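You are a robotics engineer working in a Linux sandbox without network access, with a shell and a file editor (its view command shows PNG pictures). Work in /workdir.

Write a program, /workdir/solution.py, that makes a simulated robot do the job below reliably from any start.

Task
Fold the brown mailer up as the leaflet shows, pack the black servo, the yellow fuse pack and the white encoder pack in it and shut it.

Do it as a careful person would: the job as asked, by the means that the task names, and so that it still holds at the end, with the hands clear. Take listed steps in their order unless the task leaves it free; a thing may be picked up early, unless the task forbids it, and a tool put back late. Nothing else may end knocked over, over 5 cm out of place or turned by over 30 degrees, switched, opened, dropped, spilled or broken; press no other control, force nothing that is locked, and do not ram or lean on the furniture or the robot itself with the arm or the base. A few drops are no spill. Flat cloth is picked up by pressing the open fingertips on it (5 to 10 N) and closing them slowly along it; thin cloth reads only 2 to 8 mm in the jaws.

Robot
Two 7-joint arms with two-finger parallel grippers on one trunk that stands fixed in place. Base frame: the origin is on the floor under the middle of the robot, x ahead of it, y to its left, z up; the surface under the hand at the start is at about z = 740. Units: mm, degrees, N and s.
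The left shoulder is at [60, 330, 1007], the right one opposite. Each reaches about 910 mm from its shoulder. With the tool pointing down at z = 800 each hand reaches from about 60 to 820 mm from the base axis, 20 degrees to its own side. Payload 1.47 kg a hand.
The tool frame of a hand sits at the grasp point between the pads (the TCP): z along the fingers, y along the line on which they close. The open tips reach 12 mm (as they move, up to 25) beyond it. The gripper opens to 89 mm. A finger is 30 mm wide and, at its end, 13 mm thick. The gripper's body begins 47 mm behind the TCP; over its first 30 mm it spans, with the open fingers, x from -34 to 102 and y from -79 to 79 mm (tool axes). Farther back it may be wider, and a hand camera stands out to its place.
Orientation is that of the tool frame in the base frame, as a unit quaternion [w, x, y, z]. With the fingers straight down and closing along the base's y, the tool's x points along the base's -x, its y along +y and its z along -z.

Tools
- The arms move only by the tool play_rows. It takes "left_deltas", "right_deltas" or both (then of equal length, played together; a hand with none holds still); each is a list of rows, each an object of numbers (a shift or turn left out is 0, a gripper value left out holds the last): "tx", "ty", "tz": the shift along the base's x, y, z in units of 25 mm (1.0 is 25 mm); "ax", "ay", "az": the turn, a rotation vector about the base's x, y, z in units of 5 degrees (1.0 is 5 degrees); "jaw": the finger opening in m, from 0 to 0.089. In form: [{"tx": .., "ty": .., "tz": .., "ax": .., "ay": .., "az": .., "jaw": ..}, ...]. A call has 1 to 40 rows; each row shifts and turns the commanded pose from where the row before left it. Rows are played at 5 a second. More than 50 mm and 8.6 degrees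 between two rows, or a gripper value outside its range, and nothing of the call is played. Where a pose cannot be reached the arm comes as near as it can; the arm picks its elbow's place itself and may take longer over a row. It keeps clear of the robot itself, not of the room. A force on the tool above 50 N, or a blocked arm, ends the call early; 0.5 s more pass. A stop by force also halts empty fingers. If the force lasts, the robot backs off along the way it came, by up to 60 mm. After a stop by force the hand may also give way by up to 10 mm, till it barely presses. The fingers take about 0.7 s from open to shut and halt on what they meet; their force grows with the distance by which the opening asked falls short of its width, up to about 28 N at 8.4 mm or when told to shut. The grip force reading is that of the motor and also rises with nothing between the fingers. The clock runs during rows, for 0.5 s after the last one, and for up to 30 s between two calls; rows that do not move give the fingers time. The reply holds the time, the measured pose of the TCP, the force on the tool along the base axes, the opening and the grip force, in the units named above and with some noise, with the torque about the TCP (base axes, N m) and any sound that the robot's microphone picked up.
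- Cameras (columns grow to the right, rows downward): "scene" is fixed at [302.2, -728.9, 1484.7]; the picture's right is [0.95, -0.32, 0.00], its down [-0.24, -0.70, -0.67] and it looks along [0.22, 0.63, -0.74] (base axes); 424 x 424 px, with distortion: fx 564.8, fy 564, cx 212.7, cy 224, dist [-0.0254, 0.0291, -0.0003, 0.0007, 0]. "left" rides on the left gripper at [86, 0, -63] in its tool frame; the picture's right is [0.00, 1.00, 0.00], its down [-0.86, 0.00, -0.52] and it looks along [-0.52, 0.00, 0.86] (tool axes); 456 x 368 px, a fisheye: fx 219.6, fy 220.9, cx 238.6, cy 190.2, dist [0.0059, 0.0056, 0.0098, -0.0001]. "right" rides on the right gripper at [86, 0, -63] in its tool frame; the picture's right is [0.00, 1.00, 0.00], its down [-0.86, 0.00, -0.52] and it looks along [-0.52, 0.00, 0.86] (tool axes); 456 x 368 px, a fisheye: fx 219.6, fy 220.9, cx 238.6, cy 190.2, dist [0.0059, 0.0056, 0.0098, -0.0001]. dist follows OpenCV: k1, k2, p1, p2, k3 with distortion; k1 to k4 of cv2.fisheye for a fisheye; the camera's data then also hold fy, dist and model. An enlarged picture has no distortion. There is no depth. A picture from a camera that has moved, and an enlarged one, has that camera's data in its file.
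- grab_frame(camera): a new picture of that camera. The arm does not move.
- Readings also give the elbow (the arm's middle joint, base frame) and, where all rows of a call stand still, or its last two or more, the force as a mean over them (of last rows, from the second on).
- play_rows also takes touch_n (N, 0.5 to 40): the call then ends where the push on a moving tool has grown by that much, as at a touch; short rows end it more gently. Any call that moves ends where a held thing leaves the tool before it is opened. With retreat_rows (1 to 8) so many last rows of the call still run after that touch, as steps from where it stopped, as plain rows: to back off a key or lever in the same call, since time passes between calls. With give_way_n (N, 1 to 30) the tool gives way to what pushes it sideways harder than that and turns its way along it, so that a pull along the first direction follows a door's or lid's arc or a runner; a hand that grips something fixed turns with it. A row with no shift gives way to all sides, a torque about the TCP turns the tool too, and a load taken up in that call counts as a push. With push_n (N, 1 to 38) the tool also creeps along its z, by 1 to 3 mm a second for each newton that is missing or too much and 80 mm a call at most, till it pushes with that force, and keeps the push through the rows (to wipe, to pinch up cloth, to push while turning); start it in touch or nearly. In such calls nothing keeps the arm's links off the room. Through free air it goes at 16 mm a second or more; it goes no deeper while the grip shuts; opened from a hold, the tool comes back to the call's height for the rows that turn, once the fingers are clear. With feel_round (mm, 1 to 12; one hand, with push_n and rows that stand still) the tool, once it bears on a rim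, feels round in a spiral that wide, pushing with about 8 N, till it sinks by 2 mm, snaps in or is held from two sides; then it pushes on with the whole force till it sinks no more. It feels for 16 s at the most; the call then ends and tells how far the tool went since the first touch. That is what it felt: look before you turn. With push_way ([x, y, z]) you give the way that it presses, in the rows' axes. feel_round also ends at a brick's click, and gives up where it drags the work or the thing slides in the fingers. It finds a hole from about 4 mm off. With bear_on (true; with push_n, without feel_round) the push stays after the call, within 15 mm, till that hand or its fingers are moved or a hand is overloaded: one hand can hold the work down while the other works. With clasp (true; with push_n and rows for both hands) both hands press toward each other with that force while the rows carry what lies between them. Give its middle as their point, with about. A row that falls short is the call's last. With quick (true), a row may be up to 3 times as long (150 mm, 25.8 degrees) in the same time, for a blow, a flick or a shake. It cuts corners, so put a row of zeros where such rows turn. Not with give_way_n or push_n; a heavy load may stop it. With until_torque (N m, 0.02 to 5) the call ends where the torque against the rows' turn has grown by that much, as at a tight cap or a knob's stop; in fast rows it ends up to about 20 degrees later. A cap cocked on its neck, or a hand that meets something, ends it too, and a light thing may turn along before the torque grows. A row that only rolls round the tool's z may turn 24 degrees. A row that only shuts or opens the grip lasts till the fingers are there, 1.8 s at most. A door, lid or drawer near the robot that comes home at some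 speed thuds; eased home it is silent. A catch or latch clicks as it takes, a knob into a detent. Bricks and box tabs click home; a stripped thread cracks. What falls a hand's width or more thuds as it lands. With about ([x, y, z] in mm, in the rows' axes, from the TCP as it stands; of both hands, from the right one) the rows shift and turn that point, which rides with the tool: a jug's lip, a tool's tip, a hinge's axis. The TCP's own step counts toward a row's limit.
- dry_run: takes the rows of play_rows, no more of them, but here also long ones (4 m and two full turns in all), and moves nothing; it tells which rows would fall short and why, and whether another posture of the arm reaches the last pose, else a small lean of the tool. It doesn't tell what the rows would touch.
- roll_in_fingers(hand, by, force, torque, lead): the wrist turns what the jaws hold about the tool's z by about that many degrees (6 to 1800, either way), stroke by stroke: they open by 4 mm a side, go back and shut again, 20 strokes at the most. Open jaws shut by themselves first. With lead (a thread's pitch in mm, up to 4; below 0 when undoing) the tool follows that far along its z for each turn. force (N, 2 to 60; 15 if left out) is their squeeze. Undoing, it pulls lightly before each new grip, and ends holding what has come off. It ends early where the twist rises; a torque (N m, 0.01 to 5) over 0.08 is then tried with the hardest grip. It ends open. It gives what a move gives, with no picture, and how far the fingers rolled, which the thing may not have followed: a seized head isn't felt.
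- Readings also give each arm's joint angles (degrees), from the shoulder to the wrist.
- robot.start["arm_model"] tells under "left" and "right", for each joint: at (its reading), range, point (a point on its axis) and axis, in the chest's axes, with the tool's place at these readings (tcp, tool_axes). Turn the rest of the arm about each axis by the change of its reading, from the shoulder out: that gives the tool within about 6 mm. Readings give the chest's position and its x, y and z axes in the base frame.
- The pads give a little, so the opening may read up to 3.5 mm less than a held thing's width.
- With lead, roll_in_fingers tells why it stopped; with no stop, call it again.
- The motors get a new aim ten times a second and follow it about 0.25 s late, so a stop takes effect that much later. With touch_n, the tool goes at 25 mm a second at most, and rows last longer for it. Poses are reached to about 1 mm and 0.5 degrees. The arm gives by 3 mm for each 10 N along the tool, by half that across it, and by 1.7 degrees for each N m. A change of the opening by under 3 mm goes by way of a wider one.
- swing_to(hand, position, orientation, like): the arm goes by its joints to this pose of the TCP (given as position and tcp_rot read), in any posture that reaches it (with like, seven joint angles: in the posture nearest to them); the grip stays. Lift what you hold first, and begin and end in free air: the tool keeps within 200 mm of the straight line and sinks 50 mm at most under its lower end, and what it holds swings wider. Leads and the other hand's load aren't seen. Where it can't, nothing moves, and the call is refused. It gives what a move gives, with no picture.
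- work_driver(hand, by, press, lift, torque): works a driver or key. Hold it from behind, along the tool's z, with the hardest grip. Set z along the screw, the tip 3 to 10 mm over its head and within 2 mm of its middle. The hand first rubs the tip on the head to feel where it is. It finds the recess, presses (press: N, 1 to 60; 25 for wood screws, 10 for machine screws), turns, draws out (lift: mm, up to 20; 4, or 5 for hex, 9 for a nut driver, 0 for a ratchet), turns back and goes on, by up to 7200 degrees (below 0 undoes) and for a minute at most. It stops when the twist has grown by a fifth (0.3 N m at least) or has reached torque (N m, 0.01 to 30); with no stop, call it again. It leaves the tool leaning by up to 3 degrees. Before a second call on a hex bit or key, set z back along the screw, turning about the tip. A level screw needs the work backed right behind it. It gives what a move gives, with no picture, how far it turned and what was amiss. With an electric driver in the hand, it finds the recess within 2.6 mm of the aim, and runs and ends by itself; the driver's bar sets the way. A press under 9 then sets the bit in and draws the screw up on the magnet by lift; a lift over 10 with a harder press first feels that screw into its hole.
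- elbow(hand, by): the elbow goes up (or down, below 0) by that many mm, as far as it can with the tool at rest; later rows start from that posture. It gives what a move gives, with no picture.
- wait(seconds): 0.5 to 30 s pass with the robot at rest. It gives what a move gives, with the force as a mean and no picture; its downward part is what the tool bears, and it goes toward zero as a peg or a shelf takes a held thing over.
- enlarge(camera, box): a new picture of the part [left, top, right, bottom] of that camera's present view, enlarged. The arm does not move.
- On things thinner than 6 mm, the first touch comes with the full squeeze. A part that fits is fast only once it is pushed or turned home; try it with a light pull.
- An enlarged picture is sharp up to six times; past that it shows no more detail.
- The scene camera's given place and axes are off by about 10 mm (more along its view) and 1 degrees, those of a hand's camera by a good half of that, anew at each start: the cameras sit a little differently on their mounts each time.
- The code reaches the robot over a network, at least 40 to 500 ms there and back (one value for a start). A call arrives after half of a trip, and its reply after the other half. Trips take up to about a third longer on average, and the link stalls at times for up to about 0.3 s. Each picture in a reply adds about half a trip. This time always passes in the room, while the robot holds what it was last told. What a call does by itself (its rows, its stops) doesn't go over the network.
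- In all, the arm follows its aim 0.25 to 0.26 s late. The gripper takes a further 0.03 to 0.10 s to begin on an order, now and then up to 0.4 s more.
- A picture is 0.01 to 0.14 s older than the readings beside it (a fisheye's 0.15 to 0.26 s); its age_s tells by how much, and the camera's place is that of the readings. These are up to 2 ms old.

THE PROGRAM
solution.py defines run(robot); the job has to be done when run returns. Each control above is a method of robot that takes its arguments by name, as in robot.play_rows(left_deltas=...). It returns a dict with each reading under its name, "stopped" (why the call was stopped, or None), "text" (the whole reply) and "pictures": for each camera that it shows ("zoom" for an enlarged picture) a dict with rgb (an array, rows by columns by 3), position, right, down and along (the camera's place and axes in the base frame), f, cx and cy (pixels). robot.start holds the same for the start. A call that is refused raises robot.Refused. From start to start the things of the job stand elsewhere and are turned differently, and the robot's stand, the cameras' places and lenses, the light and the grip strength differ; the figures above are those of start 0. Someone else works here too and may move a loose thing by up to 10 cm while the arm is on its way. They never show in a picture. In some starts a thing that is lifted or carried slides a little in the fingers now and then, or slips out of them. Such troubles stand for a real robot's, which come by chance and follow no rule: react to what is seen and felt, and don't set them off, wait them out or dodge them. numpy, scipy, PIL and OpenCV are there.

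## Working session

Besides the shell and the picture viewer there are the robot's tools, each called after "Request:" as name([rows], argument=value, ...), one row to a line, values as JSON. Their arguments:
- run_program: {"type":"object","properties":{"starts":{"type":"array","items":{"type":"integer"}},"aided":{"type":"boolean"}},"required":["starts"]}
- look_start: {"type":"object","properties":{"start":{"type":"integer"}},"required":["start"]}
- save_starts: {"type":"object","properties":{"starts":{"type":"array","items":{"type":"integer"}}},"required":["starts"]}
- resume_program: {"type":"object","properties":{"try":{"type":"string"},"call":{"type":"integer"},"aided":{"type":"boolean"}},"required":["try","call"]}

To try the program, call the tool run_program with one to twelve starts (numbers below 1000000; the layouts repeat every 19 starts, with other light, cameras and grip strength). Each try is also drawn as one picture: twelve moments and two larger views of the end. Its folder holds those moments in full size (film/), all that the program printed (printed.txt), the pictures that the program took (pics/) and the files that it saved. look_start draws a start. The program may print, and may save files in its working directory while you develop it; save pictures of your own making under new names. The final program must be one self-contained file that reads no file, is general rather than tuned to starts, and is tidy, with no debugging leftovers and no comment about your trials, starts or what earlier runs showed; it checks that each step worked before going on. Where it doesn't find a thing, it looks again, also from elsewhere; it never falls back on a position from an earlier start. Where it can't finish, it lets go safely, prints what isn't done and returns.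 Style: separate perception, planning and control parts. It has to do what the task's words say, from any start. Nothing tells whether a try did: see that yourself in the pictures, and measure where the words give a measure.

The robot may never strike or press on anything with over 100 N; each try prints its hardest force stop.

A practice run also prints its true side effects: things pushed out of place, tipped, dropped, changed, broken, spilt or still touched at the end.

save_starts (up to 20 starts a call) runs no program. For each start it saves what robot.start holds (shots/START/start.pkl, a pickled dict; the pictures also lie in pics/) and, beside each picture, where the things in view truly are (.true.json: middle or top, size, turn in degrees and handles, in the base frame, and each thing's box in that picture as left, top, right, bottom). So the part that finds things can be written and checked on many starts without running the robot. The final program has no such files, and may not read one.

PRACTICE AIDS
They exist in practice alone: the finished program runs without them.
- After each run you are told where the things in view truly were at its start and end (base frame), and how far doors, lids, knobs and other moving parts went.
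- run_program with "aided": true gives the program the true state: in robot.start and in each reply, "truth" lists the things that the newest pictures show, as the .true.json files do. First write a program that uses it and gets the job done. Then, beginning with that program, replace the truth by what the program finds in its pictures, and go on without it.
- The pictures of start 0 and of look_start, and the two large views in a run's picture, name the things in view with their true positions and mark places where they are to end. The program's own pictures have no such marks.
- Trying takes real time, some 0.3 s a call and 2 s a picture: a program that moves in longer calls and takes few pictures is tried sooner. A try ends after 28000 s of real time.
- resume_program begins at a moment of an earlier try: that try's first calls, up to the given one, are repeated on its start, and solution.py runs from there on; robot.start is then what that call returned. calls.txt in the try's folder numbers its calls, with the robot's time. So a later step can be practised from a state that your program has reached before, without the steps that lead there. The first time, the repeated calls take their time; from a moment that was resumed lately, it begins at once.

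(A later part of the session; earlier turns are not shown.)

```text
truly, at the start (base frame, mm): brown mailer middle [554.0, -49.0, 741.0], turned -102.0 degrees; black servo middle [540.0, 223.0, 750.0], turned -98.0 degrees; brown mailer inside top [558.0, -50.0, 743.0], turned -102.0 degrees; yellow fuse pack middle [662.0, 222.0, 748.0], turned 168.0 degrees; white encoder pack middle [507.0, -340.0, 749.0], turned -96.0 degrees; brown mailer right back ear middle [616.0, -174.0, 741.0], turned to 0.0 degrees (shut 90.0, open 0.0); brown mailer right inner wall middle [515.0, -234.0, 741.0], turned to 0.0 degrees (shut 90.0, open 0.0); brown mailer right wall top middle [522.0, -201.0, 741.0], turned to 0.0 degrees (shut 90.0, open 0.0); brown mailer right lid wing middle [705.0, -183.0, 741.0], turned to 0.0 degrees (shut 90.0, open 0.0); brown mailer right outer wall middle [529.0, -166.0, 741.0], turned to -0.0 degrees (shut 90.0, open 0.0); brown mailer back wall middle [640.0, -67.0, 741.0], turned to -0.0 degrees (shut 90.0, open 0.0); brown mailer right front ear middle [447.0, -139.0, 741.0], turned to -0.0 degrees (shut 90.0, open 0.0); brown mailer lid middle [725.0, -85.0, 741.0], turned to -0.0 degrees (shut 90.0, open 0.0); brown mailer left front ear middle [492.0, 76.0, 741.0], turned to -0.0 degrees (shut 90.0, open 0.0); brown mailer left inner wall middle [593.0, 136.0, 741.0], turned to 0.0 degrees (shut 90.0, open 0.0); brown mailer left wall top middle [586.0, 103.0, 741.0], turned to 0.0 degrees (shut 90.0, open 0.0)
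truly, at the end (base frame, mm): brown mailer middle [339.0, 278.0, 914.0], turned -149.0 degrees; black servo middle [587.0, 301.0, 750.0], turned -153.0 degrees; brown mailer inside top [343.0, 277.0, 912.0], turned -149.0 degrees; yellow fuse pack middle [662.0, 222.0, 748.0], turned 168.0 degrees; white encoder pack middle [507.0, -340.0, 749.0], turned -96.0 degrees; brown mailer left inner wall middle [428.0, 306.0, 1077.0], turned to -14.2 degrees (shut 90.0, open 0.0); brown mailer left wall top middle [411.0, 302.0, 1047.0], turned to 8.0 degrees (shut 90.0, open 0.0); brown mailer left outer wall middle [394.0, 302.0, 1017.0], turned to 14.1 degrees (shut 90.0, open 0.0); brown mailer left back ear middle [430.0, 277.0, 972.0], turned to 79.4 degrees (shut 90.0, open 0.0); brown mailer left front ear middle [357.0, 261.0, 1006.0], turned to 95.3 degrees (shut 90.0, open 0.0); brown mailer left lid wing middle [452.0, 209.0, 969.0], turned to 84.7 degrees (shut 90.0, open 0.0); brown mailer front wall middle [299.0, 235.0, 947.0], turned to 84.4 degrees (shut 90.0, open 0.0); brown mailer back wall middle [407.0, 267.0, 883.0], turned to 65.0 degrees (shut 90.0, open 0.0); brown mailer lid middle [438.0, 191.0, 890.0], turned to 34.3 degrees (shut 90.0, open 0.0); brown mailer tuck flap middle [453.0, 111.0, 907.0], turned to 1.0 degrees (shut 90.0, open 0.0); brown mailer right front ear middle [284.0, 217.0, 862.0], turned to 90.1 degrees (shut 90.0, open 0.0)
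truly, parts that move: brown mailer right back ear turns from 90 (shut) to 0 (open) degrees: 0 at the start, 0 to 159.9 on the way, 89.8 at the end; brown mailer right inner wall turns from 90 (shut) to 0 (open) degrees: 0 at the start, 0 to 0.9 on the way, 0.9 at the end; brown mailer right wall top turns from 90 (shut) to 0 (open) degrees: 0 at the start, 0 to 0.8 on the way, 0.8 at the end; brown mailer right lid wing turns from 90 (shut) to 0 (open) degrees: 0 at the start, 0 to 1.5 on the way, 1.2 at the end; brown mailer right outer wall turns from 90 (shut) to 0 (open) degrees: -0 at the start, -0 to 7.6 on the way, 7.6 at the end; brown mailer back wall turns from 90 (shut) to 0 (open) degrees: -0 at the start, -0 to 87 on the way, 65 at the end; brown mailer right front ear turns from 90 (shut) to 0 (open) degrees: -0 at the start, -27.4 to 161.3 on the way, 90.1 at the end; brown mailer lid turns from 90 (shut) to 0 (open) degrees: -0 at the start, -0.5 to 71.8 on the way, 34.3 at the end
Setback while trying to roll the left side in: the mailer isn't to be made out
Setback while trying to roll the left side in: it found no way there; nothing moved
Setback while trying to roll the left side in: it found no way there; nothing moved
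Setback while trying to roll the left side in: it found no way there; nothing moved
Stopped: couldn't roll the left side in. Not done: roll the left side in; roll the right side in; pack the black servo; pack the yellow fuse pack; pack the white encoder

start 35: the program ran to its end; ended at 695 s after 315 calls; force stops 3, the hardest at 50 N; side effects: none; picture: runs/058_start35/film.png
truly, at the start (base frame, mm): brown mailer middle [470.0, -2.0, 741.0], turned -73.0 degrees; black servo middle [423.0, 255.0, 750.0], turned -151.0 degrees; brown mailer inside top [474.0, -1.0, 743.0], turned -73.0 degrees; yellow fuse pack middle [505.0, 242.0, 748.0], turned 174.0 degrees; white encoder pack middle [513.0, -372.0, 749.0], turned 179.0 degrees; brown mailer right inner wall middle [527.0, -182.0, 741.0], turned to 0.0 degrees (shut 90.0, open 0.0); brown mailer right wall top middle [516.0, -150.0, 741.0], turned to 0.0 degrees (shut 90.0, open 0.0); brown mailer right outer wall middle [506.0, -116.0, 741.0], turned to -0.0 degrees (shut 90.0, open 0.0); brown mailer left wall top middle [424.0, 146.0, 741.0], turned to 0.0 degrees (shut 90.0, open 0.0); brown mailer left inner wall middle [413.0, 179.0, 741.0], turned to 0.0 degrees (shut 90.0, open 0.0); brown mailer right front ear middle [420.0, -133.0, 741.0], turned to -0.0 degrees (shut 90.0, open 0.0); brown mailer left outer wall middle [434.0, 113.0, 741.0], turned to -0.0 degrees (shut 90.0, open 0.0); brown mailer right back ear middle [586.0, -81.0, 741.0], turned to 0.0 degrees (shut 90.0, open 0.0); brown mailer left back ear middle [520.0, 129.0, 741.0], turned to 0.0 degrees (shut 90.0, open 0.0); brown mailer left front ear middle [354.0, 77.0, 741.0], turned to -0.0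 degrees (shut 90.0, open 0.0); brown mailer left lid wing middle [607.0, 146.0, 741.0], turned to 0.0 degrees (shut 90.0, open 0.0)
truly, at the end (base frame, mm): brown mailer middle [450.0, -55.0, 741.0], turned -102.0 degrees; black servo middle [583.0, 317.0, 750.0], turned -150.0 degrees; brown mailer inside top [454.0, -56.0, 743.0], turned -102.0 degrees; yellow fuse pack middle [434.0, 256.0, 748.0], turned 129.0 degrees; white encoder pack middle [513.0, -372.0, 749.0], turned 179.0 degrees; brown mailer left wall top middle [476.0, 69.0, 794.0], turned to 52.2 degrees (shut 90.0, open 0.0); brown mailer left inner wall middle [470.0, 39.0, 805.0], turned to 61.3 degrees (shut 90.0, open 0.0); brown mailer left lid wing middle [561.0, 24.0, 854.0], turned to 0.1 degrees (shut 90.0, open 0.0); brown mailer left outer wall middle [472.0, 50.0, 766.0], turned to 51.5 degrees (shut 90.0, open 0.0); brown mailer left front ear middle [435.0, 35.0, 773.0], turned to 89.4 degrees (shut 90.0, open 0.0); brown mailer tuck flap middle [563.0, -79.0, 933.0], turned to 0.2 degrees (shut 90.0, open 0.0); brown mailer right lid wing middle [520.0, -172.0, 854.0], turned to 0.2 degrees (shut 90.0, open 0.0); brown mailer left back ear middle [509.0, 21.0, 778.0], turned to 86.7 degrees (shut 90.0, open 0.0); brown mailer lid middle [540.0, -74.0, 854.0], turned to 1.2 degrees (shut 90.0, open 0.0); brown mailer front wall middle [394.0, -44.0, 773.0], turned to 87.3 degrees (shut 90.0, open 0.0); brown mailer back wall middle [515.0, -69.0, 772.0], turned to 72.1 degrees (shut 90.0, open 0.0)
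truly, parts that move: brown mailer right inner wall turns from 90 (shut) to 0 (open) degrees: 0 at the start, -0.4 to 0.6 on the way, 0.6 at the end; brown mailer right wall top turns from 90 (shut) to 0 (open) degrees: 0 at the start, 0 to 1.1 on the way, 1.1 at the end; brown mailer right outer wall turns from 90 (shut) to 0 (open) degrees: -0 at the start, -0 to 9.2 on the way, 0.4 at the end; brown mailer left wall top turns from 90 (shut) to 0 (open) degrees: 0 at the start, -0.3 to 98.7 on the way, 52.2 at the end; brown mailer left inner wall turns from 90 (shut) to 0 (open) degrees: 0 at the start, 0 to 106.5 on the way, 61.3 at the end; brown mailer right front ear turns from 90 (shut) to 0 (open) degrees: -0 at the start, -33.7 to 162.9 on the way, 92.4 at the end; brown mailer left outer wall turns from 90 (shut) to 0 (open) degrees: -0 at the start, -0.1 to 90.6 on the way, 51.5 at the end; brown mailer right back ear turns from 90 (shut) to 0 (open) degrees: 0 at the start, 0 to 160.2 on the way, 90.9 at the end
The attempt to roll the left side in didn't take.
Setback while trying to roll the left side in: stopped in row 5 (left hand): the force on the tool passed its limit at 50 N (the readings are from after the stop); the co
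Setback while trying to roll the left side in: stopped in row 4 (left hand): the force on the tool passed its limit at 50 N (the readings are from after the stop); the co
Setback while trying to roll the left side in: stopped in row 5 (left hand): the force on the tool passed its limit at 50 N (the readings are from after the stop); the co
Stopped: couldn't roll the left side in. Not done: roll the left side in; roll the right side in; pack the black servo; pack the yellow fuse pack; pack the white encoder
```

```bash
cd /workdir; ls; wc -l src/*.py; ls tools; ls -d */ | head -50
```

```text
old
pics
runs
shots
solution.py
src
start0
tmp
tools
  303 src/10_geometry.py
  524 src/20_perception.py
  349 src/30_planning.py
  171 src/40_control.py
  634 src/50_job.py
 1981 total
cache.pkl
chk.py
devhook.py
ds.py
ed.py
errs.py
eyehook.py
last.sh
lib0.py
lib1.py
mk.sh
mkcache.py
mock.py
mont.py
rect.py
scan.py
sect.sh
shutlog.py
state.py
summ.py
t_inbox.py
t_things.py
t_track.py
t_track2.py
truthhook.py
old/
pics/
runs/
shots/
src/
start0/
tmp/
tools/
```

```bash
cd /workdir; cat src/50_job.py
```

```text
class Job:
    """Carries the job out step by step, and looks at the result of each."""

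    ATTEMPTS = 4

    def __init__(self, robot):
        self.arms = Arms(robot)
        self.eyes = Eyes(robot, self.arms)
        self.box = self.places = None
        self.things, self.done = {}, set()
        self.pinching, self.picked_at, self.stage = set(), {}, {}

    def steps(self):
        """What is to be done, how, and how to tell that it is."""
        def at_least(angle, *creases):
            return lambda: all(self.box[crease] >= angle for crease in creases)

        def noted(what):
            return lambda: what in self.done

        steps = [("find the mailer and the things", self.survey, (), noted("survey")),
                 ("make room for the blank", self.make_room, (), noted("room")),
                 ("crease the back wall", self.crease_back, (), at_least(17, "back wall")),
                 ("raise the front wall", self.raise_front, (), at_least(75, "front wall")),
                 ("raise the back wall", self.raise_back, (), at_least(52, "back wall"))]
        steps += [(f"fold the {hand} ears in", self.fold_ears, (hand,),
                   at_least(72, f"{hand} front ear", f"{hand} back ear")) for hand in HANDS[::-1]]
        steps += [(f"roll the {hand} side in", self.roll_side, (hand,), noted(hand)) for hand in HANDS]
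        steps += [(f"pack the {name}", self.pack, (name,), noted(name)) for name in SLOTS]
        steps += [(f"fold the {hand} lid wing in", self.fold_wing, (hand,),
                   at_least(80, f"{hand} lid wing")) for hand in HANDS]
        return steps + [("bend the tuck flap", self.bend_tuck, (), at_least(30, "tuck flap")),
                        ("shut the lid", self.shut, (), noted("shut"))]

    def carry_out(self):
        steps = self.steps()
        for index, (what, action, arguments, is_done) in enumerate(steps):
            try:
                self.insist(what, action, arguments, is_done)
            except Unfinished as reason:
                self.let_go()
                print(f"Stopped: {reason}. Not done: " + "; ".join(step[0] for step in steps[index:]))
                return
        print("The mailer is folded, packed and shut.")

    def insist(self, what, action, arguments, is_done):
        for attempt in range(self.ATTEMPTS):
            try:
                if attempt and "survey" in self.done:
                    self.take_stock()
                if not is_done():
                    action(*arguments, attempt)
            except (Setback, self.arms.robot.Refused) as reason:
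                print(f"Setback while trying to {what}: {reason}")
                self.let_go()
                continue
            if is_done():
                return
            print(f"The attempt to {what} didn't take.")
        raise Unfinished(f"couldn't {what}")

    # ---- Moves in the mailer's frame

    def go(self, hand, *poses, **options):
        return self.arms.follow(hand, [self.box.to_base(pose) for pose in poses], **options)

    def clear_way(self, hand, pose):
        """Goals that take a hand to a base-frame pose, over the mailer if need be."""
        start = self.arms.aim[hand].opened(None)
        ways = [[pose]] + [[at_least_high(start, height), at_least_high(pose, height), pose]
                           for height in (170, 230, 290)]
        if self.box is None:
            return ways[0]
        return max(ways, key=lambda way: min(clearance(self.arms.route(hand, way), self.box), 20) // 4)

    def withdraw(self, hand, heading=30):
        """Takes a hand out to its side, where it turns and the arm is straightened."""
        rest = rest_pose(hand, heading)
        old = max(self.arms.heading[hand], least_heading(hand, rest.p) + 5)
        self.arms.travel({hand: self.clear_way(hand, rest_pose(hand, old))})
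        self.arms.swing(hand, rest)

    def bring(self, poses):
        """Brings hands to base-frame poses in free air."""
        for hand, pose in poses.items():
            heading = wound(hand, pose)
            if (abs(heading - self.arms.heading[hand]) > 75 or self.arms.is_twisted(hand)
                    and np.linalg.norm(pose.p - self.arms.aim[hand].p) > 60):
                self.withdraw(hand, max(heading, 30))
        self.arms.travel({hand: self.clear_way(hand, pose) for hand, pose in poses.items()})

    def come(self, poses):
        self.bring({hand: self.box.to_base(pose) for hand, pose in poses.items()})

    def look(self, *loose):
        self.box = self.eyes.track(self.box, loose)

    def take_stock(self):
        """Looks at the mailer afresh, from high above."""
        self.bring({hand: overview_pose(hand, self.box["x"] - 110) for hand in HANDS})
        self.look(*(["lid"] if self.box["tuck flap"] > 30 else ["rocked", "back wall", "front wall"]))

    def approach(self, plan, *loose, leeway=15, move=None):
        """Brings hands to the poses that the plan gives, until the mailer is seen to stay put."""
        for _ in range(3):
            before = self.box
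            (move or self.come)(plan())
            self.look(*loose)
            if self.box.near(before, leeway, leeway / 2):
                return
        raise Setback("the mailer doesn't stay where it was seen")

    def expect(self, changes):
        self.box = self.box.but(changes)

    def press(self, hand, pose, newtons):
        self.arms.touch_down(hand, self.box.to_base(pose))
        self.arms.bear_down(hand, newtons)
        self.expect({"rocked": 0})

    def lift_off(self, hand, height):
        self.arms.set_aim(hand, self.arms.pose(hand))
        self.arms.shift(hand, 0, 0, height)

    def pinch(self, hand, pose, gap, thickness=CARD):
        self.go(hand, pose.opened(gap), step=18)
        self.pinching.add(hand)
        self.arms.grip(hand, 0, still=2)
        if self.arms.width(hand) > thickness + 3:
            raise Setback(f"the {hand} hand holds more than it should")

    def release(self, hand, distance=80, gap=35):
        self.arms.set_aim(hand, self.arms.pose(hand))
        self.arms.grip(hand, gap)
        self.pinching.discard(hand)
        self.arms.follow(hand, [self.arms.aim[hand].backed(distance)])

    def slide_to(self, hand, place):
        """Slides the box, by the wall that the hand holds, to the given place."""
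        goal = self.box.but({key: place[key] for key in ("x", "y", "yaw")})
        held = self.arms.aim[hand].turned(goal.axes @ self.box.axes.T, self.box.origin)
        self.arms.follow(hand, [held.moved(goal.origin - self.box.origin).opened(None)],
                         step=12, degrees=3)
        self.box = goal

    def let_go(self):
        """Puts back what is carried, opens what is pinched and takes both hands clear."""
        for hand in HANDS:
            try:
                self.arms.set_aim(hand, self.arms.pose(hand))
                if hand in self.picked_at:
                    self.put_back(hand)
                elif hand in self.pinching:
                    self.release(hand, 70, self.arms.width(hand) + 20)
                elif self.arms.aim[hand].p[2] < TABLE_Z + 260:
                    self.arms.follow(hand, [self.arms.aim[hand].backed(70).opened(None)], step=20)
                self.arms.shift(hand, 0, 0, 30)
            except (Setback, self.arms.robot.Refused) as reason:
                print(f"The {hand} hand isn't clear: {reason}")

    # ---- Finding things and making room

    def survey(self, attempt):
        for hand in HANDS:
            self.arms.swing(hand, rest_pose(hand))
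        self.bring({hand: overview_pose(hand, 400 + 50 * attempt) for hand in HANDS})
        views = self.eyes.views(HANDS)
        self.box = self.eyes.find_blank(views)
        for hand in HANDS[::-1]:
            self.arms.travel({OTHER[hand]: [rest_pose(OTHER[hand])], hand: [survey_pose(hand, self.box)]})
            views += self.eyes.views([hand])
        self.box = self.eyes.calibrate(views, self.box)
        for name in BODIES:
            self.place(name, self.eyes.find_thing(name, views, self.box), self.box.origin)
        self.done.add("survey")

    def make_room(self, attempt):
        def blocking():
            return [name for name, thing in self.things.items() if in_the_way(thing.x, thing.y, self.places.swept)]

        self.places = choose_places(self.box, self.eyes.table, self.things.values())
        for name in blocking()[::-1 if attempt % 2 else 1]:
            self.park(name)
        if not blocking():
            self.done.add("room")

    def drag_to_edge(self):
        """Drags the blank under the fingertips of both hands; the strokes allow for their slip."""
        place, follows, stroke = self.places.at_edge, 0.87, None

        def pose(hand, share, height=0):
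            return drag_pose(hand, self.box.toward(place, share)).moved(0, 0, height)

        def distance_to(box):
            return max(np.linalg.norm(drag_pose(hand, box).p - pose(hand, 0).p) for hand in HANDS)

        for _ in range(9):
            self.approach(lambda: {hand: pose(hand, 0, 140) for hand in HANDS}, "rocked",
                          leeway=30, move=self.bring)
            if self.box.near(place, 5, 3, sideways=15):
                return
            if stroke:
                follows = (follows + np.clip(distance_to(before) / stroke, 0.25, 0.95)) / 2
            before, length = self.box, distance_to(place)
            slip = min(length * (1 / follows - 1) / 2 + 3, 28) / length
            stroke = length * (1 + 2 * slip)
            self.arms.travel({hand: [pose(hand, -slip, 45)] for hand in HANDS})
            for hand in HANDS:
                self.arms.touch_down(hand, pose(hand, -slip))
            touch = {hand: self.arms.aim[hand].p[2] - pose(hand, 0).p[2] for hand in HANDS}
            shares = [-slip, *np.linspace(-slip, 1 + slip, int(stroke / 10) + 3), 1 + slip]
            self.arms.play({hand: [pose(hand, share, touch[hand] - 8) for share in shares]
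                            for hand in HANDS})
            self.arms.travel({hand: [pose(hand, 1 + slip, 35)] for hand in HANDS})
            self.expect({**place, "rocked": 0})
        raise Setback("the blank doesn't follow the hands")

    def stand_by_at_edge(self, hold):
        """The blank overhangs, the right hand is over the place where it will hold it."""
        def overhangs():
            return self.box.near(self.places.at_edge, 7, 5, sideways=25)

        for _ in range(3):
            if not overhangs():
                self.drag_to_edge()
            self.come({"left": watch_pose("left").moved(-30, 20, -30)})
            self.approach(lambda: {"right": hold.moved(0, 0, 90)}, "rocked")
            if overhangs():
                return
        raise Setback("the blank doesn't stay at the table's edge")

    # ---- Front and back wall

    def slip_under(self, hand, pose):
        self.come({hand: pose.moved(-5, 0, 0).backed(60)})
        self.go(hand, pose.moved(-5, 0, 0), pose.moved(-1, 0, 0), step=15)

    def crease_back(self, attempt):
        """Bends the back wall's crease a little, so that a finger will go under the lid."""
        self.stand_by_at_edge(back_wall_press("right"))
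        self.press("right", back_wall_press("right"), 22)
        start, peak = lift_pose("left", 0), 72 + 5 * attempt
        self.slip_under("left", start)
        self.go("left", *sweep(lambda a: lift_pose("left", a), 0, peak), step=20, still=3)
        self.go("left", *sweep(lambda a: lift_pose("left", a), peak, 35, peak, 25), step=30, still=3)
        self.go("left", lift_pose("left", 25).moved(-30, 0, 0), lift_pose("left", 25).moved(-40, 0, 90))
        self.lift_off("right", 90)
        self.expect({"back wall": 26})
        self.come({"left": watch_pose("left").moved(-30, 20, -30)})
        self.look("back wall", "rocked")

    def raise_front(self, attempt):
        hand = "left"
        self.stand_by_at_edge(base_press("right"))
        self.press("right", base_press("right"), 17)

        def pose(angle):
            return front_wall_pose(hand, self.box, angle)

        first, peak = max(0, self.box["front wall"] - 18), 153
        self.slip_under(hand, pose(first))
        self.go(hand, *sweep(pose, first, 130), step=15)
        self.go(hand, *sweep(pose, 130, peak), step=2.5, still=3)
        self.arms.wait(5 + 3 * attempt)
        self.go(hand, *sweep(pose, peak, 66), step=15)
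        self.go(hand, pose(66).moved(-20, 0, 80))
        self.lift_off("right", 90)
        self.expect({"front wall": 86, "left front ear": -12, "right front ear": -12})
        self.come({hand: watch_pose(hand)})
        self.look("front wall", "rocked")

    def hold_front(self, hand):
        self.pinch(hand, front_pinch(hand, self.box), 40)
        self.expect({"front wall": 88, "rocked": 0})
        self.go(hand, front_pinch(hand, self.box).moved(0, 0, -1), step=15, still=2)

    def raise_back(self, attempt):
        hand, hold = "right", flap_press("left")

        def pose(angle):
            return back_wall_pose(hand, self.box, angle)

        def first():
            return self.box["back wall"] - 8

        if not self.box.near(self.places.at_back, 25, 8):
            self.withdraw(hand, 270)
            self.approach(lambda: {"left": front_pinch("left", self.box).backed(75).opened(40)}, "rocked")
            self.hold_front("left")
            self.slide_to("left", self.places.at_back)
            self.release("left")
        self.approach(lambda: {"left": hold.moved(0, 0, 130),
                               hand: pose(first()).backed(60).moved(0, 0, 50)}, "back wall", "rocked")
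        self.press("left", hold, 16)
        self.go(hand, pose(first()).backed(60), pose(first()))
        self.go(hand, *sweep(pose, first(), 90), step=25, still=2)
        self.go(hand, *sweep(pose, 90, 136 + 3 * attempt), step=25, still=20)
        self.go(hand, *sweep(pose, 136, 62), step=30)
        self.go(hand, pose(62).backed(70))
        self.lift_off("left", 110)
        self.expect({"back wall": 69})
        self.withdraw(hand, 270)
        self.look("back wall")

    # ---- Ears and sides

    def fold_ears(self, hand, attempt):
        holder, s = OTHER[hand], SIDE[hand]

        def stand_off():
            return ear_pose(hand, self.box, "back", 0).moved(14, 85 * s, 105)

        self.approach(lambda: {holder: front_pinch(holder, self.box).backed(75).opened(40),
                               hand: stand_off()}, "back wall")
        self.hold_front(holder)
        if not self.box.near(self.places.at_work, 20, 6):
            self.withdraw(hand, 90)
            self.slide_to(holder, self.places.at_work)
        self.approach(lambda: {hand: stand_off()}, "back wall")
        for end, toward_edge in (("back", 14), ("front", -14)):
            name = f"{hand} {end} ear"
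            if self.box[name] >= 72:
                continue

            def pose(angle):
                return ear_pose(hand, self.box, end, angle)

            first = max(0, self.box[name] - 15)
            start = pose(first).moved(toward_edge, 0, 0)
            self.go(hand, start.moved(0, 55 * s, 45) if end == "back" else start.moved(0, 0, 60), step=25)
            self.go(hand, start, step=18)
            self.go(hand, *sweep(pose, first, 168 if end == "back" else 165), step=12, still=15)
            self.go(hand, *sweep(pose, 165, 70), step=15)
            self.go(hand, pose(70).moved(-15 if end == "back" else 0, 30 * s, 65), step=25)
            self.expect({name: 92})
        self.release(holder)
        self.expect({"front wall": 86})
        self.come({hand: stand_off()})
        self.look(f"{hand} front ear", f"{hand} back ear", "back wall")

    def hold_lid(self, holder):
        self.pinch(holder, lid_pinch(holder, self.box), 50)

    def roll_side(self, hand, attempt):
        holder, s = OTHER[hand], SIDE[hand]

        def flap(angle):
            return flap_pose(hand, self.box, angle)

        def stand_off():
            return flap(19).backed(130).moved(0, 18 * s, 0)

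        self.approach(lambda: {holder: lid_pinch(holder, self.box).backed(80).opened(50),
                               hand: stand_off()}, "back wall")
        self.hold_lid(holder)
        self.go(holder, *sweep(lambda a: lid_pinch(holder, self.box.but({"back wall": a})),
                               self.box["back wall"], 89), step=12, still=3)
        self.expect({"back wall": 89})
        self.look()
        level = self.arms.aim[holder]
        far_edge = self.box.origin + self.box.axes @ Y * -88 * s

        def tilt(*angles):
            self.arms.follow(holder, [level.turned(turn(self.box.axes @ X * s, angle), far_edge)
                                      for angle in angles], still=2)

        tilt(4.5, 9)
        self.go(hand, flap(19).moved(0, 18 * s, 0).backed(90), flap(19).moved(0, 8 * s, 0))
        self.go(hand, flap(31), step=8, still=1)
        tilt(4.5, 0)
        self.go(hand, *sweep(flap, 31, 90), step=15, still=2)
        self.go(hand, roll_pose(hand, self.box, -15), step=8)
        self.go(hand, *sweep(lambda a: roll_pose(hand, self.box, a), -15, 85), step=10, still=2)
        self.arms.clicks = 0
        *closing, shut = straddle_poses(hand)
        for pose, step in zip(closing, (6, 6, 4, 4, 4)):
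            self.go(hand, pose, step=step)
        self.go(hand, shut.opened(0), still=3)
        self.arms.grip(hand, 30)
        self.arms.shift(hand, 0, 0, 70)
        top = wall_top_press(hand)
        self.go(hand, top.moved(0, 0, 10), still=2)
        self.go(hand, top.moved(0, 0, -12), step=2, touch_n=14)
        self.lift_off(hand, 70)
        self.release(holder, 90, 50)
        self.expect({f"{hand} outer wall": 89.5, f"{hand} wall top": 86, f"{hand} inner wall": 93.5,
                     f"{hand} front ear": 89.5, f"{hand} back ear": 89.5, "back wall": 86})
        self.come({hand: watch_pose(hand)})
        self.look(f"{hand} outer wall", "back wall")
        if self.arms.clicks and self.box[f"{hand} outer wall"] > 80:
            self.done.add(hand)

    # ---- Packing

    def hand_for(self, spot):
        return "left" if spot[1] > self.box["y"] else "right"

    def neighbours(self, name):
        return [thing for thing in self.things.values() if thing.name not in self.done | {name}]

    def lane(self, hand, pose):
        """A pose like the given one and level with it, but well to the side of the box."""
        u = self.box.from_base(pose.p)[0]
        point = self.box.origin + self.box.axes @ [min(u, 200), 270 * SIDE[hand], 150]
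        more = max(0, least_heading(hand, point) + 5 - wound(hand, pose))
        return Pose(point, turn(Z, more * SIDE[hand]) @ pose.R, None)

    def look_for(self, name, spot, height):
        """Looks at a spot of the table from above; gives the thing if it is to be seen there."""
        hand = self.hand_for(spot)
        pose = sighting_pose(hand, spot, height)
        self.bring({OTHER[hand]: rest_pose(OTHER[hand])})
        self.arms.travel({hand: self.clear_way(hand, self.lane(hand, self.arms.aim[hand]))})
        if self.arms.is_twisted(hand):
            self.withdraw(hand)
        self.arms.travel({hand: [self.lane(hand, pose)]})
        self.arms.travel({hand: self.clear_way(hand, pose)})
        return self.eyes.find_thing(name, self.eyes.views([hand]), self.box)

    def search_table(self, name, last_seen):
        """Looks over the whole table, beginning where the thing was last seen."""
        spots = search_spots(self.box, self.eyes.table)
        for spot in sorted(spots, key=lambda spot: np.linalg.norm(spot - last_seen)):
            thing = self.look_for(name, spot, 210)
            if thing:
                return thing
        return None

    def place(self, name, thing, last_seen):
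        """Notes where a thing has been seen; if it hasn't, it is searched for."""
        thing = thing or self.search_table(name, last_seen)
        if thing is None:
            raise Setback(f"the {name} isn't to be seen")
        self.things[name] = thing

    def sight(self, name):
        """Looks at a thing from close above, and tells which hand is to take it."""
        for _ in range(4):
            spot = self.things[name].foot
            thing = self.look_for(name, spot, 150)
            self.place(name, thing, spot)
            if thing and np.linalg.norm(thing.foot - spot) < 60:
                return self.hand_for(spot)
        raise Setback(f"the {name} doesn't stay where it was seen")

    def pick(self, hand, name, choices):
        """Takes the thing with the first of the grasps that is free and in reach, if any is."""
        for _ in range(4):
            thing = self.things[name]
            for grasp in sorted(choices(thing), key=lambda g: wound(hand, g.pose) > 200):
                pose = grasp.pose.opened(min(grasp.width + 24, 85))
                way = [pose.backed(75), pose]
                if (0 < wound(hand, way[0]) - least_heading(hand, way[0].p) < 330
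                        and clearance(self.arms.route(hand, way), self.box, self.neighbours(name)) > 6
                        and self.arms.reaches(hand, way)):
                    break
            else:
                return None
            self.arms.travel({hand: way[:1]})
            seen = self.eyes.find_thing(name, self.eyes.views([hand]), self.box)
            if seen is None:
                raise Setback(f"the {name} is no longer where it was seen")
            self.things[name] = seen
            if (np.linalg.norm(seen.foot - thing.foot) < 12 and abs(wrap(seen.yaw - thing.yaw, 180)) < 9
                    and seen.size == thing.size):
                break
        else:
            raise Setback(f"the {name} doesn't stay where it was seen")
        pose = pose.moved(seen.foot - thing.foot)
        self.arms.follow(hand, [pose.backed(45)])
        if self.arms.follow(hand, [pose], step=5, touch_n=6):
            raise Setback(f"a finger met something beside the {name}")
        self.picked_at[hand] = pose
        self.arms.grip(hand, 0, still=2)
        self.check_held(hand, name, grasp)
        return grasp

    def check_held(self, hand, name, grasp):
        if not grasp.width - 9 < self.arms.width(hand) < grasp.width + 7:
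            raise Setback(f"the {name} isn't in the fingers")

    def lower(self, hand, pose):
        """Lowers what a hand carries until it rests, and lets go of it."""
        pose = pose.opened(None)
        self.arms.follow(hand, [pose.backed(4), pose.moved(0, 0, -3)], step=5, touch_n=3, carrying=True)
        if self.arms.aim[hand].p[2] > pose.p[2] + 30:
            raise Setback("what the hand carries has met something too soon")
        self.arms.grip(hand, self.arms.width(hand) + 9)
        del self.picked_at[hand]
        self.arms.follow(hand, [self.arms.aim[hand].backed(95)], step=20)

    def carry(self, hand, name, grasp, way, pose):
        self.arms.shift(hand, 0, 0, 85, step=20, carrying=True)
        self.arms.travel({hand: [goal.opened(None) for goal in way + [pose.backed(85)]]}, carrying=True)
        self.check_held(hand, name, grasp)
        self.lower(hand, pose)

    def put_back(self, hand):
        """Returns what a hand carries to where it was taken from."""
        pose = self.picked_at[hand].opened(None)
        if self.arms.width(hand) < 10:
            del self.picked_at[hand]
            self.arms.follow(hand, [self.arms.aim[hand].backed(70).opened(None)], step=20)
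            return
        if np.linalg.norm(self.arms.aim[hand].p - pose.p) > 20:
            self.arms.follow(hand, [self.arms.aim[hand].backed(50).opened(None)], step=20)
            self.arms.travel({hand: self.clear_way(hand, pose.backed(70))})
        self.lower(hand, pose)

    def park(self, name):
        """Puts a thing at a free and handy place on the table."""
        hand = self.sight(name)
        spots = parking_spots(hand, self.things[name], self.neighbours(name), self.places, self.eyes.table)
        if not spots:
            raise Setback(f"there is no free place for the {name}")
        ways = (False,) if name == "black servo" else (False, True)
        grasp = self.pick(hand, name, lambda thing: [
            grasp for leans in ((0,), (18, -18), (35, -35)) for lengthwise in ways
            for grasp in grasps(hand, thing, lengthwise, leans)])
        if grasp is None:
            raise Setback(f"the {name} can't be reached")
        pose = parking_pose(hand, name, spots[0], grasp)
        self.carry(hand, name, grasp, [], pose)
        self.place(name, self.eyes.find_thing(name, self.eyes.views([hand]), self.box), pose.p)

    def is_in_box(self, name, *hands):
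        self.come({hand: inspection_pose(hand) for hand in hands})
        self.look()
        return self.eyes.is_packed(name, self.box)

    def pack(self, name, attempt):
        slot = SLOTS[name]
        if (name in self.stage and self.is_in_box(name, *HANDS)
                or self.stage.get(name) == "set in" and not self.search_table(name, self.box.origin)):
            self.done.add(name)
            return
        for other in self.neighbours(name):
            if attempt and np.linalg.norm(other.foot - self.things[name].foot) < 85:
                self.park(other.name)
        for _ in range(2):
            hand = self.sight(name)
            grasp = self.pick(hand, name, lambda thing: grasps(
                hand, thing, slot.lengthwise, (slot.lean, slot.lean + 10)))
            if grasp is not None:
                break
            self.park(name)
        else:
            raise Setback(f"the {name} can't be reached")
        pose = self.box.to_base(slot_pose(hand, slot, grasp))
        way = [self.lane(hand, self.arms.aim[hand]), self.lane(hand, pose.backed(85))]
        self.stage[name] = "lifted"
        self.carry(hand, name, grasp, way, pose)
        self.stage[name] = "set in"
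        if self.is_in_box(name, hand):
            self.done.add(name)

    # ---- The lid

    def fold_wing(self, hand, attempt):
        holder, name = OTHER[hand], f"{hand} lid wing"

        def pose(angle):
            return wing_pose(hand, self.box, angle)

        def start():
            return pose(max(0, self.box[name] - 15)).moved(16, 0, 0)

        self.approach(lambda: {holder: lid_pinch(holder, self.box).backed(80).opened(50),
                               hand: start().backed(80)}, "back wall")
        self.hold_lid(holder)
        self.look()
        self.go(hand, start(), step=20)
        self.go(hand, *sweep(pose, max(0, self.box[name] - 15), 165), step=12, still=15)
        self.go(hand, *sweep(pose, 165, 70), step=15)
        self.go(hand, pose(70).backed(70))
        self.release(holder, 90, 50)
        self.expect({name: 92})
        self.look(name)

    def bend_tuck(self, attempt):
        hand, holder = "right", "left"
        self.approach(lambda: {holder: side_pinch(holder, self.box).backed(70).opened(32),
                               hand: tuck_pinch(hand, self.box).backed(90).opened(40)}, "back wall")
        self.pinch(holder, side_pinch(holder, self.box), 32, 10)
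        self.arms.shift(holder, 0, 0, -1)
        self.look()
        self.pinch(hand, tuck_pinch(hand, self.box), 40)
        rest = self.box["lid"]

        def pose(angle):
            return tuck_pinch(hand, self.box.but({"lid": rest - 0.07 * angle, "tuck flap": angle}))

        self.go(hand, *sweep(pose, self.box["tuck flap"], 102 + 4 * attempt), step=15, still=12)
        self.go(hand, *sweep(pose, 102, 48), step=15, still=1)
        self.release(hand, 60)
        self.release(holder, 70, 32)
        self.expect({"tuck flap": 47, "back wall": 84})
        self.withdraw(holder)
        self.look("tuck flap", "back wall")

    def shut(self, attempt):
        hand, holder, hold = "right", "left", side_press("left")
        self.approach(lambda: {holder: hold.backed(90).moved(0, 0, 30),
                               hand: bending_poses(hand, self.box)[0].backed(45)},
                      "lid" if attempt else "tuck flap")
        self.go(holder, hold.moved(0, 8, 25))
        self.press(holder, hold, 13)
        bend, lower, press = (poses(hand, self.box)
                              for poses in (bending_poses, lowering_poses, pressing_poses))
        if self.box["lid"] + self.box["back wall"] < 155:
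            self.go(hand, bend[0])
            self.go(hand, *bend[1:], step=8, still=1)
            self.expect({"lid": ROOF, "tuck flap": 62})
            self.go(hand, *lower, step=8, still=1)
            self.go(hand, *press[:4], step=6, still=2)
        else:
            self.go(hand, press[3].backed(25), press[3], step=15)
        self.go(hand, *press[4:], step=3, still=2)
        self.arms.wait(3 + 2 * attempt)
        self.lift_off(hand, 80)
        self.lift_off(holder, 60)
        self.expect({"lid": 177 - self.box["back wall"], "tuck flap": 88})
        self.come({hand: watch_pose(hand), holder: watch_pose(holder)})
        self.look("lid")
        if self.box["lid"] + self.box["back wall"] > 172:
            self.done.add("shut")
        elif self.box["lid"] + self.box["back wall"] < 155:
            self.expect({"tuck flap": 64})


def run(robot):
    Job(robot).carry_out()
```

```bash
cd /workdir; ls runs | tail -12; cat tools/sect.sh; sh tools/sect.sh 058_start35 "roll the left" "roll the right" 200 | head -90
```

```text
057_start36
057_start7
058_start20
058_start21
058_start23
058_start26
058_start27
058_start30
058_start31
058_start33
058_start35
058_start36
# sect.sh RUNDIR from to
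sed -n "/## $2/,/## $3/p" /workdir/runs/$1/log.txt | grep -v '^   swing\|^   Q' | sed 's/ [LR][oi]w=[0-9]*//g;s/ [LR]wt=[0-9]*//g;s/; the commanded pose is now the measured one//' | cut -c1-${4:-190}
## roll the left side in t509
  v29 t521 ag0.95 (464.0,-20.4,0.2) Lfe=94 Lbe=96 Rfe=93 Rbe=94 bw=59 fw=88 | err [ 0.7 -1.2  0.1] 
  v30 t530 ag0.96 (459.1,-19.6,0.1) Lfe=94 Lbe=96 Rfe=93 Rbe=94 bw=88 fw=88 | err [-0.4 -0.5 -0. ] 
  v31 t576 ag0.93 (460.0,-17.5,0.6) Lfe=90 Lbe=90 Rfe=93 Rbe=94 bw=87 fw=89 | err [-0.6 -0.2  0.1] Lwt+16 Liw-12
The attempt to roll the left side in didn't take.
  v32 t584 ag0.98 (459.8,-18.4,0.5) Lfe=90 Lbe=90 Rfe=93 Rbe=94 bw=87 fw=87 | err [-0.7 -1.   0.1] Lwt+16 Liw-12
  v33 t594 ag0.94 (460.8,-17.8,0.5) Lfe=90 Lbe=90 Rfe=93 Rbe=94 bw=87 fw=87 | err [ 0.2 -0.4  0.1] Lwt+16 Liw-12
  v34 t601 ag0.93 (457.3,-17.7,0.5) Lfe=90 Lbe=90 Rfe=93 Rbe=94 bw=87 fw=88 | err [-0.5 -0.2 -0.1] Lwt+16 Liw-12
   ! t607 ['stopped in row 5 (left hand): the force on the tool passed its limit at 50 N (the readings are from after the stop)'] 
Setback while trying to roll the left side in: stopped in row 5 (left hand): the force on the tool passed its limit at 50 N (the readings are from after the stop)
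  v35 t621 ag0.98 (459.0,-27.8,-0.8) Lfe=90 Lbe=90 Rfe=93 Rbe=94 bw=86 fw=87 | err [-0.4 -0.9  0.2] Lwt+16 Liw-12
  v36 t631 ag0.94 (459.8,-27.2,-0.9) Lfe=90 Lbe=90 Rfe=93 Rbe=94 bw=87 fw=87 | err [ 0.1 -0.2  0. ] Lwt+16 Liw-12
  v37 t639 ag0.89 (456.4,-27.3,-1.0) Lfe=90 Lbe=90 Rfe=93 Rbe=94 bw=88 fw=88 | err [-0.9 -0.1 -0.3] Lwt+16 Liw-12
   ! t644 ['stopped in row 4 (left hand): the force on the tool passed its limit at 50 N (the readings are from after the stop)'] 
Setback while trying to roll the left side in: stopped in row 4 (left hand): the force on the tool passed its limit at 50 N (the readings are from after the stop)
  v38 t659 ag0.98 (455.2,-41.9,-5.9) Lfe=90 Lbe=90 Rfe=93 Rbe=94 bw=83 fw=87 | err [-0.7 -1.2  0.4] Lwt+15
  v39 t669 ag0.95 (456.1,-41.1,-6.0) Lfe=90 Lbe=90 Rfe=93 Rbe=94 bw=83 fw=87 | err [-0.  -0.2 -0. ] Lwt+15 Liw-11
  v40 t676 ag0.88 (452.2,-39.5,-6.0) Lfe=90 Lbe=90 Rfe=93 Rbe=94 bw=87 fw=87 | err [-0.6 -0.1 -0.2] Lwt+15 Liw-10
   ! t682 ['stopped in row 5 (left hand): the force on the tool passed its limit at 50 N (the readings are from after the stop)'] 
Setback while trying to roll the left side in: stopped in row 5 (left hand): the force on the tool passed its limit at 50 N (the readings are from after the stop)
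Stopped: couldn't roll the left side in. Not done: roll the left side in; roll the right side in; pack the black servo; pack the yellow fuse pack; pack the white encoder pack; fold the left lid wing i
```

```bash
cd /workdir; cat src/30_planning.py | sed -n 1,215p
```

```text
# =============================================================================================
# Planning: hand poses, in the mailer's frame unless said otherwise
# =============================================================================================

def sweep(pose_at, *angles):
    """Poses along a fold, through the given angles in turn."""
    return [pose_at(a) for first, last in zip(angles, angles[1:])
            for a in np.linspace(first, last, int(abs(last - first) / 8) + 2)[1:]]


def at_least_high(pose, height):
    """In the base frame: the pose, raised to a height over the table if it is lower."""
    return pose.moved(0, 0, max(0, TABLE_Z + height - pose.p[2]))


def overview_pose(hand, x):
    """In the base frame: high over the hand's half of the table."""
    return Pose(np.array([max(x, 360), 170 * SIDE[hand], 1010.0]), hand_axes(hand), 89)


def rest_pose(hand, heading=30):
    """In the base frame: high ahead of the shoulder, where the arm is free to turn."""
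    return Pose(np.array([440, 310 * SIDE[hand], 980.0]), hand_axes(hand, heading), None)


def survey_pose(hand, box):
    """In the base frame: over the blank, looking to the hand's own side."""
    return Pose(box.origin + [20, 90 * SIDE[hand], 185], hand_axes(hand, 90), 89)


def sighting_pose(hand, spot, height=150):
    """In the base frame: the camera looks at a spot of the table from the shoulder's side."""
    way = from_shoulder(hand, spot)
    point = spot - way * max(0, 1 - 660 / np.linalg.norm(way)) + Z * height
    return Pose(point, hand_axes(hand, max(0, least_heading(hand, point) + 8)), 89)


def search_spots(box, table):
    """Spots on both sides of the mailer, from above which the whole table can be seen."""
    return [np.array([x, box["y"] + y, TABLE_Z]) for x in (max(table.edge + 80, 370), table.edge + 290)
            for y in (250, 420, -250, -480)]


def watch_pose(hand):
    return Pose(np.array([-70, 130 * SIDE[hand], 190.0]), hand_axes(hand, ahead=-10), 0)


def inspection_pose(hand):
    return Pose(np.array([5, 125 * SIDE[hand], 190.0]), hand_axes(hand), 0)


# ---- Pressing the blank onto the table

def drag_pose(hand, box):
    """In the base frame: the fingertips are on the hand's side flap."""
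    return tips_at(box.origin + box.axes @ [0, 130 * SIDE[hand], CARD], hand_axes(hand, 28))


def back_wall_press(hand):
    return touching([98, 15 * SIDE[hand], CARD], hand_axes(hand, 180, 5, 15), -Z)


def base_press(hand):
    return touching([46, 15 * SIDE[hand], CARD], hand_axes(hand, 180, 12), -Z, 50)


def flap_press(hand):
    return touching([0, 200 * SIDE[hand], CARD], hand_axes(hand, 270, 0, 20), -Z, 70)


# ---- Front and back wall

def under_edge(hand, edge, outward, jaw):
    """A finger on whose side the front edge rests; it stays steep while low, beside the stand."""
    R = hand_axes(hand, 0, ramp(edge[2], [0, 40], [-20, -32]), outward)
    return touching(edge + R[:, 2] * ramp(edge[2], [0, 40], [19, 14]), R, X, jaw)


def lift_pose(hand, angle):
    """Lifts the front edge so that the blank bends at the back wall's crease."""
    edge = np.array([56 - 175 * cos(angle), 25 * SIDE[hand], 175 * sin(angle)])
    return under_edge(hand, edge, ramp(angle, [0, 70], [0, 10]), 40)


def front_wall_pose(hand, box, angle):
    box, v = box.but({"front wall": angle}), 25 * SIDE[hand]
    outward = ramp(angle, [0, 110], [5, 20])
    if angle < 58:
        return under_edge(hand, box.spot("front wall", -119, v)[0], outward, 0)
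    point, axes = box.spot("front wall", -107, v)
    R = hand_axes(hand, 0, ramp(angle, [60, 120], [-30, -23]), outward)
    return touching(point, R, axes[:, 2])


def back_wall_pose(hand, box, angle):
    """Hooks under the tuck flap from the side, then pushes it on over the base."""
    box, s, R = box.but({"back wall": angle}), SIDE[hand], hand_axes(hand, 270, 0, 45)
    if angle >= 90:
        point, axes = box.spot("tuck flap", 251, 50 * s)
        return touching(point, R, axes[:, 2])
    point, axes = box.spot("tuck flap", 251, 72 * s)
    way = unit(np.cross(axes[:, 0], R[:, 2]))
    return touching(point + R[:, 2] * 30, R, way * np.sign(way @ axes[:, 2]))


# ---- Pinches that hold the box

def front_pinch(hand, box):
    point, axes = box.spot("front wall", -83, 45 * SIDE[hand], CARD / 2)
    pose = tips_at(point, axes @ frame([1, -SIDE[hand] * tan(22), 0], Y * SIDE[hand]))
    return pose.turned(box.rock, HEEL)


def corner_pinch(hand, box, panel, u, v):
    """Takes a panel that stands up slantwise, over its upper corner."""
    s = SIDE[hand]
    point, axes = box.spot(panel, u, v * s, CARD / 2)
    return tips_at(point, axes @ frame([-1, -s, 0], [1, -s, 0]))


def lid_pinch(hand, box):
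    return corner_pinch(hand, box, "lid", 215, 41)


def tuck_pinch(hand, box):
    return corner_pinch(hand, box, "tuck flap", 259, 38)


def side_pinch(hand, box):
    return tips_at([-18, 84.7 * SIDE[hand], 40], hand_axes(hand, 0, -30))


# ---- Ears and wings

def ear_pose(hand, box, end, angle):
    name = f"{hand} {end} ear"
    if end == "back":
        keys, u, slack = [0, 45, 90, 165], ramp(angle, [0, 45], [84, 80]), 72 - box["back wall"]
        tilts = [90, 75, 50, 35], [slack - 16, slack / 2 - 29, -27, -20], [37, 36, 25, 15]
    else:
        keys, u = [0, 90, 165], -80
        tilts = [90, 50, 35], [-12, -8, 0], [15, 15, 15]
    point, axes = box.but({name: angle}).spot(name, u, 125 * SIDE[hand])
    return touching(point, hand_axes(hand, *(ramp(angle, keys, t) for t in tilts)), axes[:, 2])


def wing_pose(hand, box, angle):
    name, s, swing = f"{hand} lid wing", SIDE[hand], ramp(angle, [0, 90, 165], [-5, 25, 48])
    R = frame([cos(35) * sin(swing), -s * cos(35) * cos(swing), -sin(35)], Z)
    point, axes = box.but({name: angle}).spot(name, 182, 117 * s)
    return touching(point, R, axes[:, 2])


# ---- Side walls

def flap_pose(hand, box, angle):
    """Raises a side flap as a whole, a finger under its end."""
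    s, keys, name = SIDE[hand], [15, 60, 90], f"{hand} inner wall"
    R = hand_axes(hand, *(ramp(angle, keys, t) for t in ([70, 40, 12], [0, -8, -14], [30, 28, 3])))
    box, u = box.but({f"{hand} outer wall": angle}), ramp(angle, keys, [-25, -20, -12])
    if angle >= 60:
        point, axes = box.spot(name, u, 200 * s)
        return touching(point, R, axes[:, 2])
    way = unit(np.cross(X, R[:, 2]))
    return touching(box.spot(name, u, 222.5 * s)[0] + R[:, 2] * 22, R, way * np.sign(way[2]))


def roll_pose(hand, box, angle):
    """The inner finger of the open hand pushes the inner wall over."""
    name = f"{hand} inner wall"
    box = box.but({f"{hand} outer wall": 91, f"{hand} wall top": angle / 2, name: angle / 2})
    point = box.spot(name, 0, 200 * SIDE[hand])[0] + [0, 36.5 * SIDE[hand], 2]
    return tips_at(point, hand_axes(hand, ramp(angle, [0, 60], [12, 0]), -14), 60)


STRADDLES = ((37.3, 100, 60.2, -14), (44.4, 90, 42.2, -14), (50.1, 90, 24.8, -10),
             (57.9, 90, 15.6, -10), (70.8, 90, 16.1, -10), (79.7, 90, 15.6, -10))


def straddle_poses(hand):
    """The hand comes down astride the side and closes, so that the inner wall swings home."""
    return [tips_at([0, SIDE[hand] * (inside + outside) / 2, height], hand_axes(hand, 0, ahead),
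                    outside - inside) for inside, outside, height, ahead in STRADDLES]


def wall_top_press(hand):
    return touching([-5, 83 * SIDE[hand], 68], hand_axes(hand, 0, -10), -Z)


# ---- The lid

TUCK_IN = 111
ROOF = 36


def astride(hand, front, back):
    """The open hand whose fingertips' inner edges end at two points of the plane v = 0."""
    span = back - front
    R = frame(np.cross(span, -Y), -SIDE[hand] * Y)
    return tips_at((front + back) / 2 + Y * 15 * SIDE[hand], R, np.linalg.norm(span))


def lid_points(box, lid, tuck):
    """Where the fingers bear on the tuck flap and on the lid."""
    box = box.but({"lid": lid, "tuck flap": tuck})
    return box.spot("tuck flap", 267, 0)[0], box.spot("lid", 191, 0)[0]


def tuck_push(hand, box, lid, tuck):
    front = lid_points(box, lid, tuck)[0] + X * ramp(lid + tuck, [88, 96], [6.5, 0])
    return astride(hand, front, front + X * ramp(tuck, [92, TUCK_IN], [62, 48]))
```

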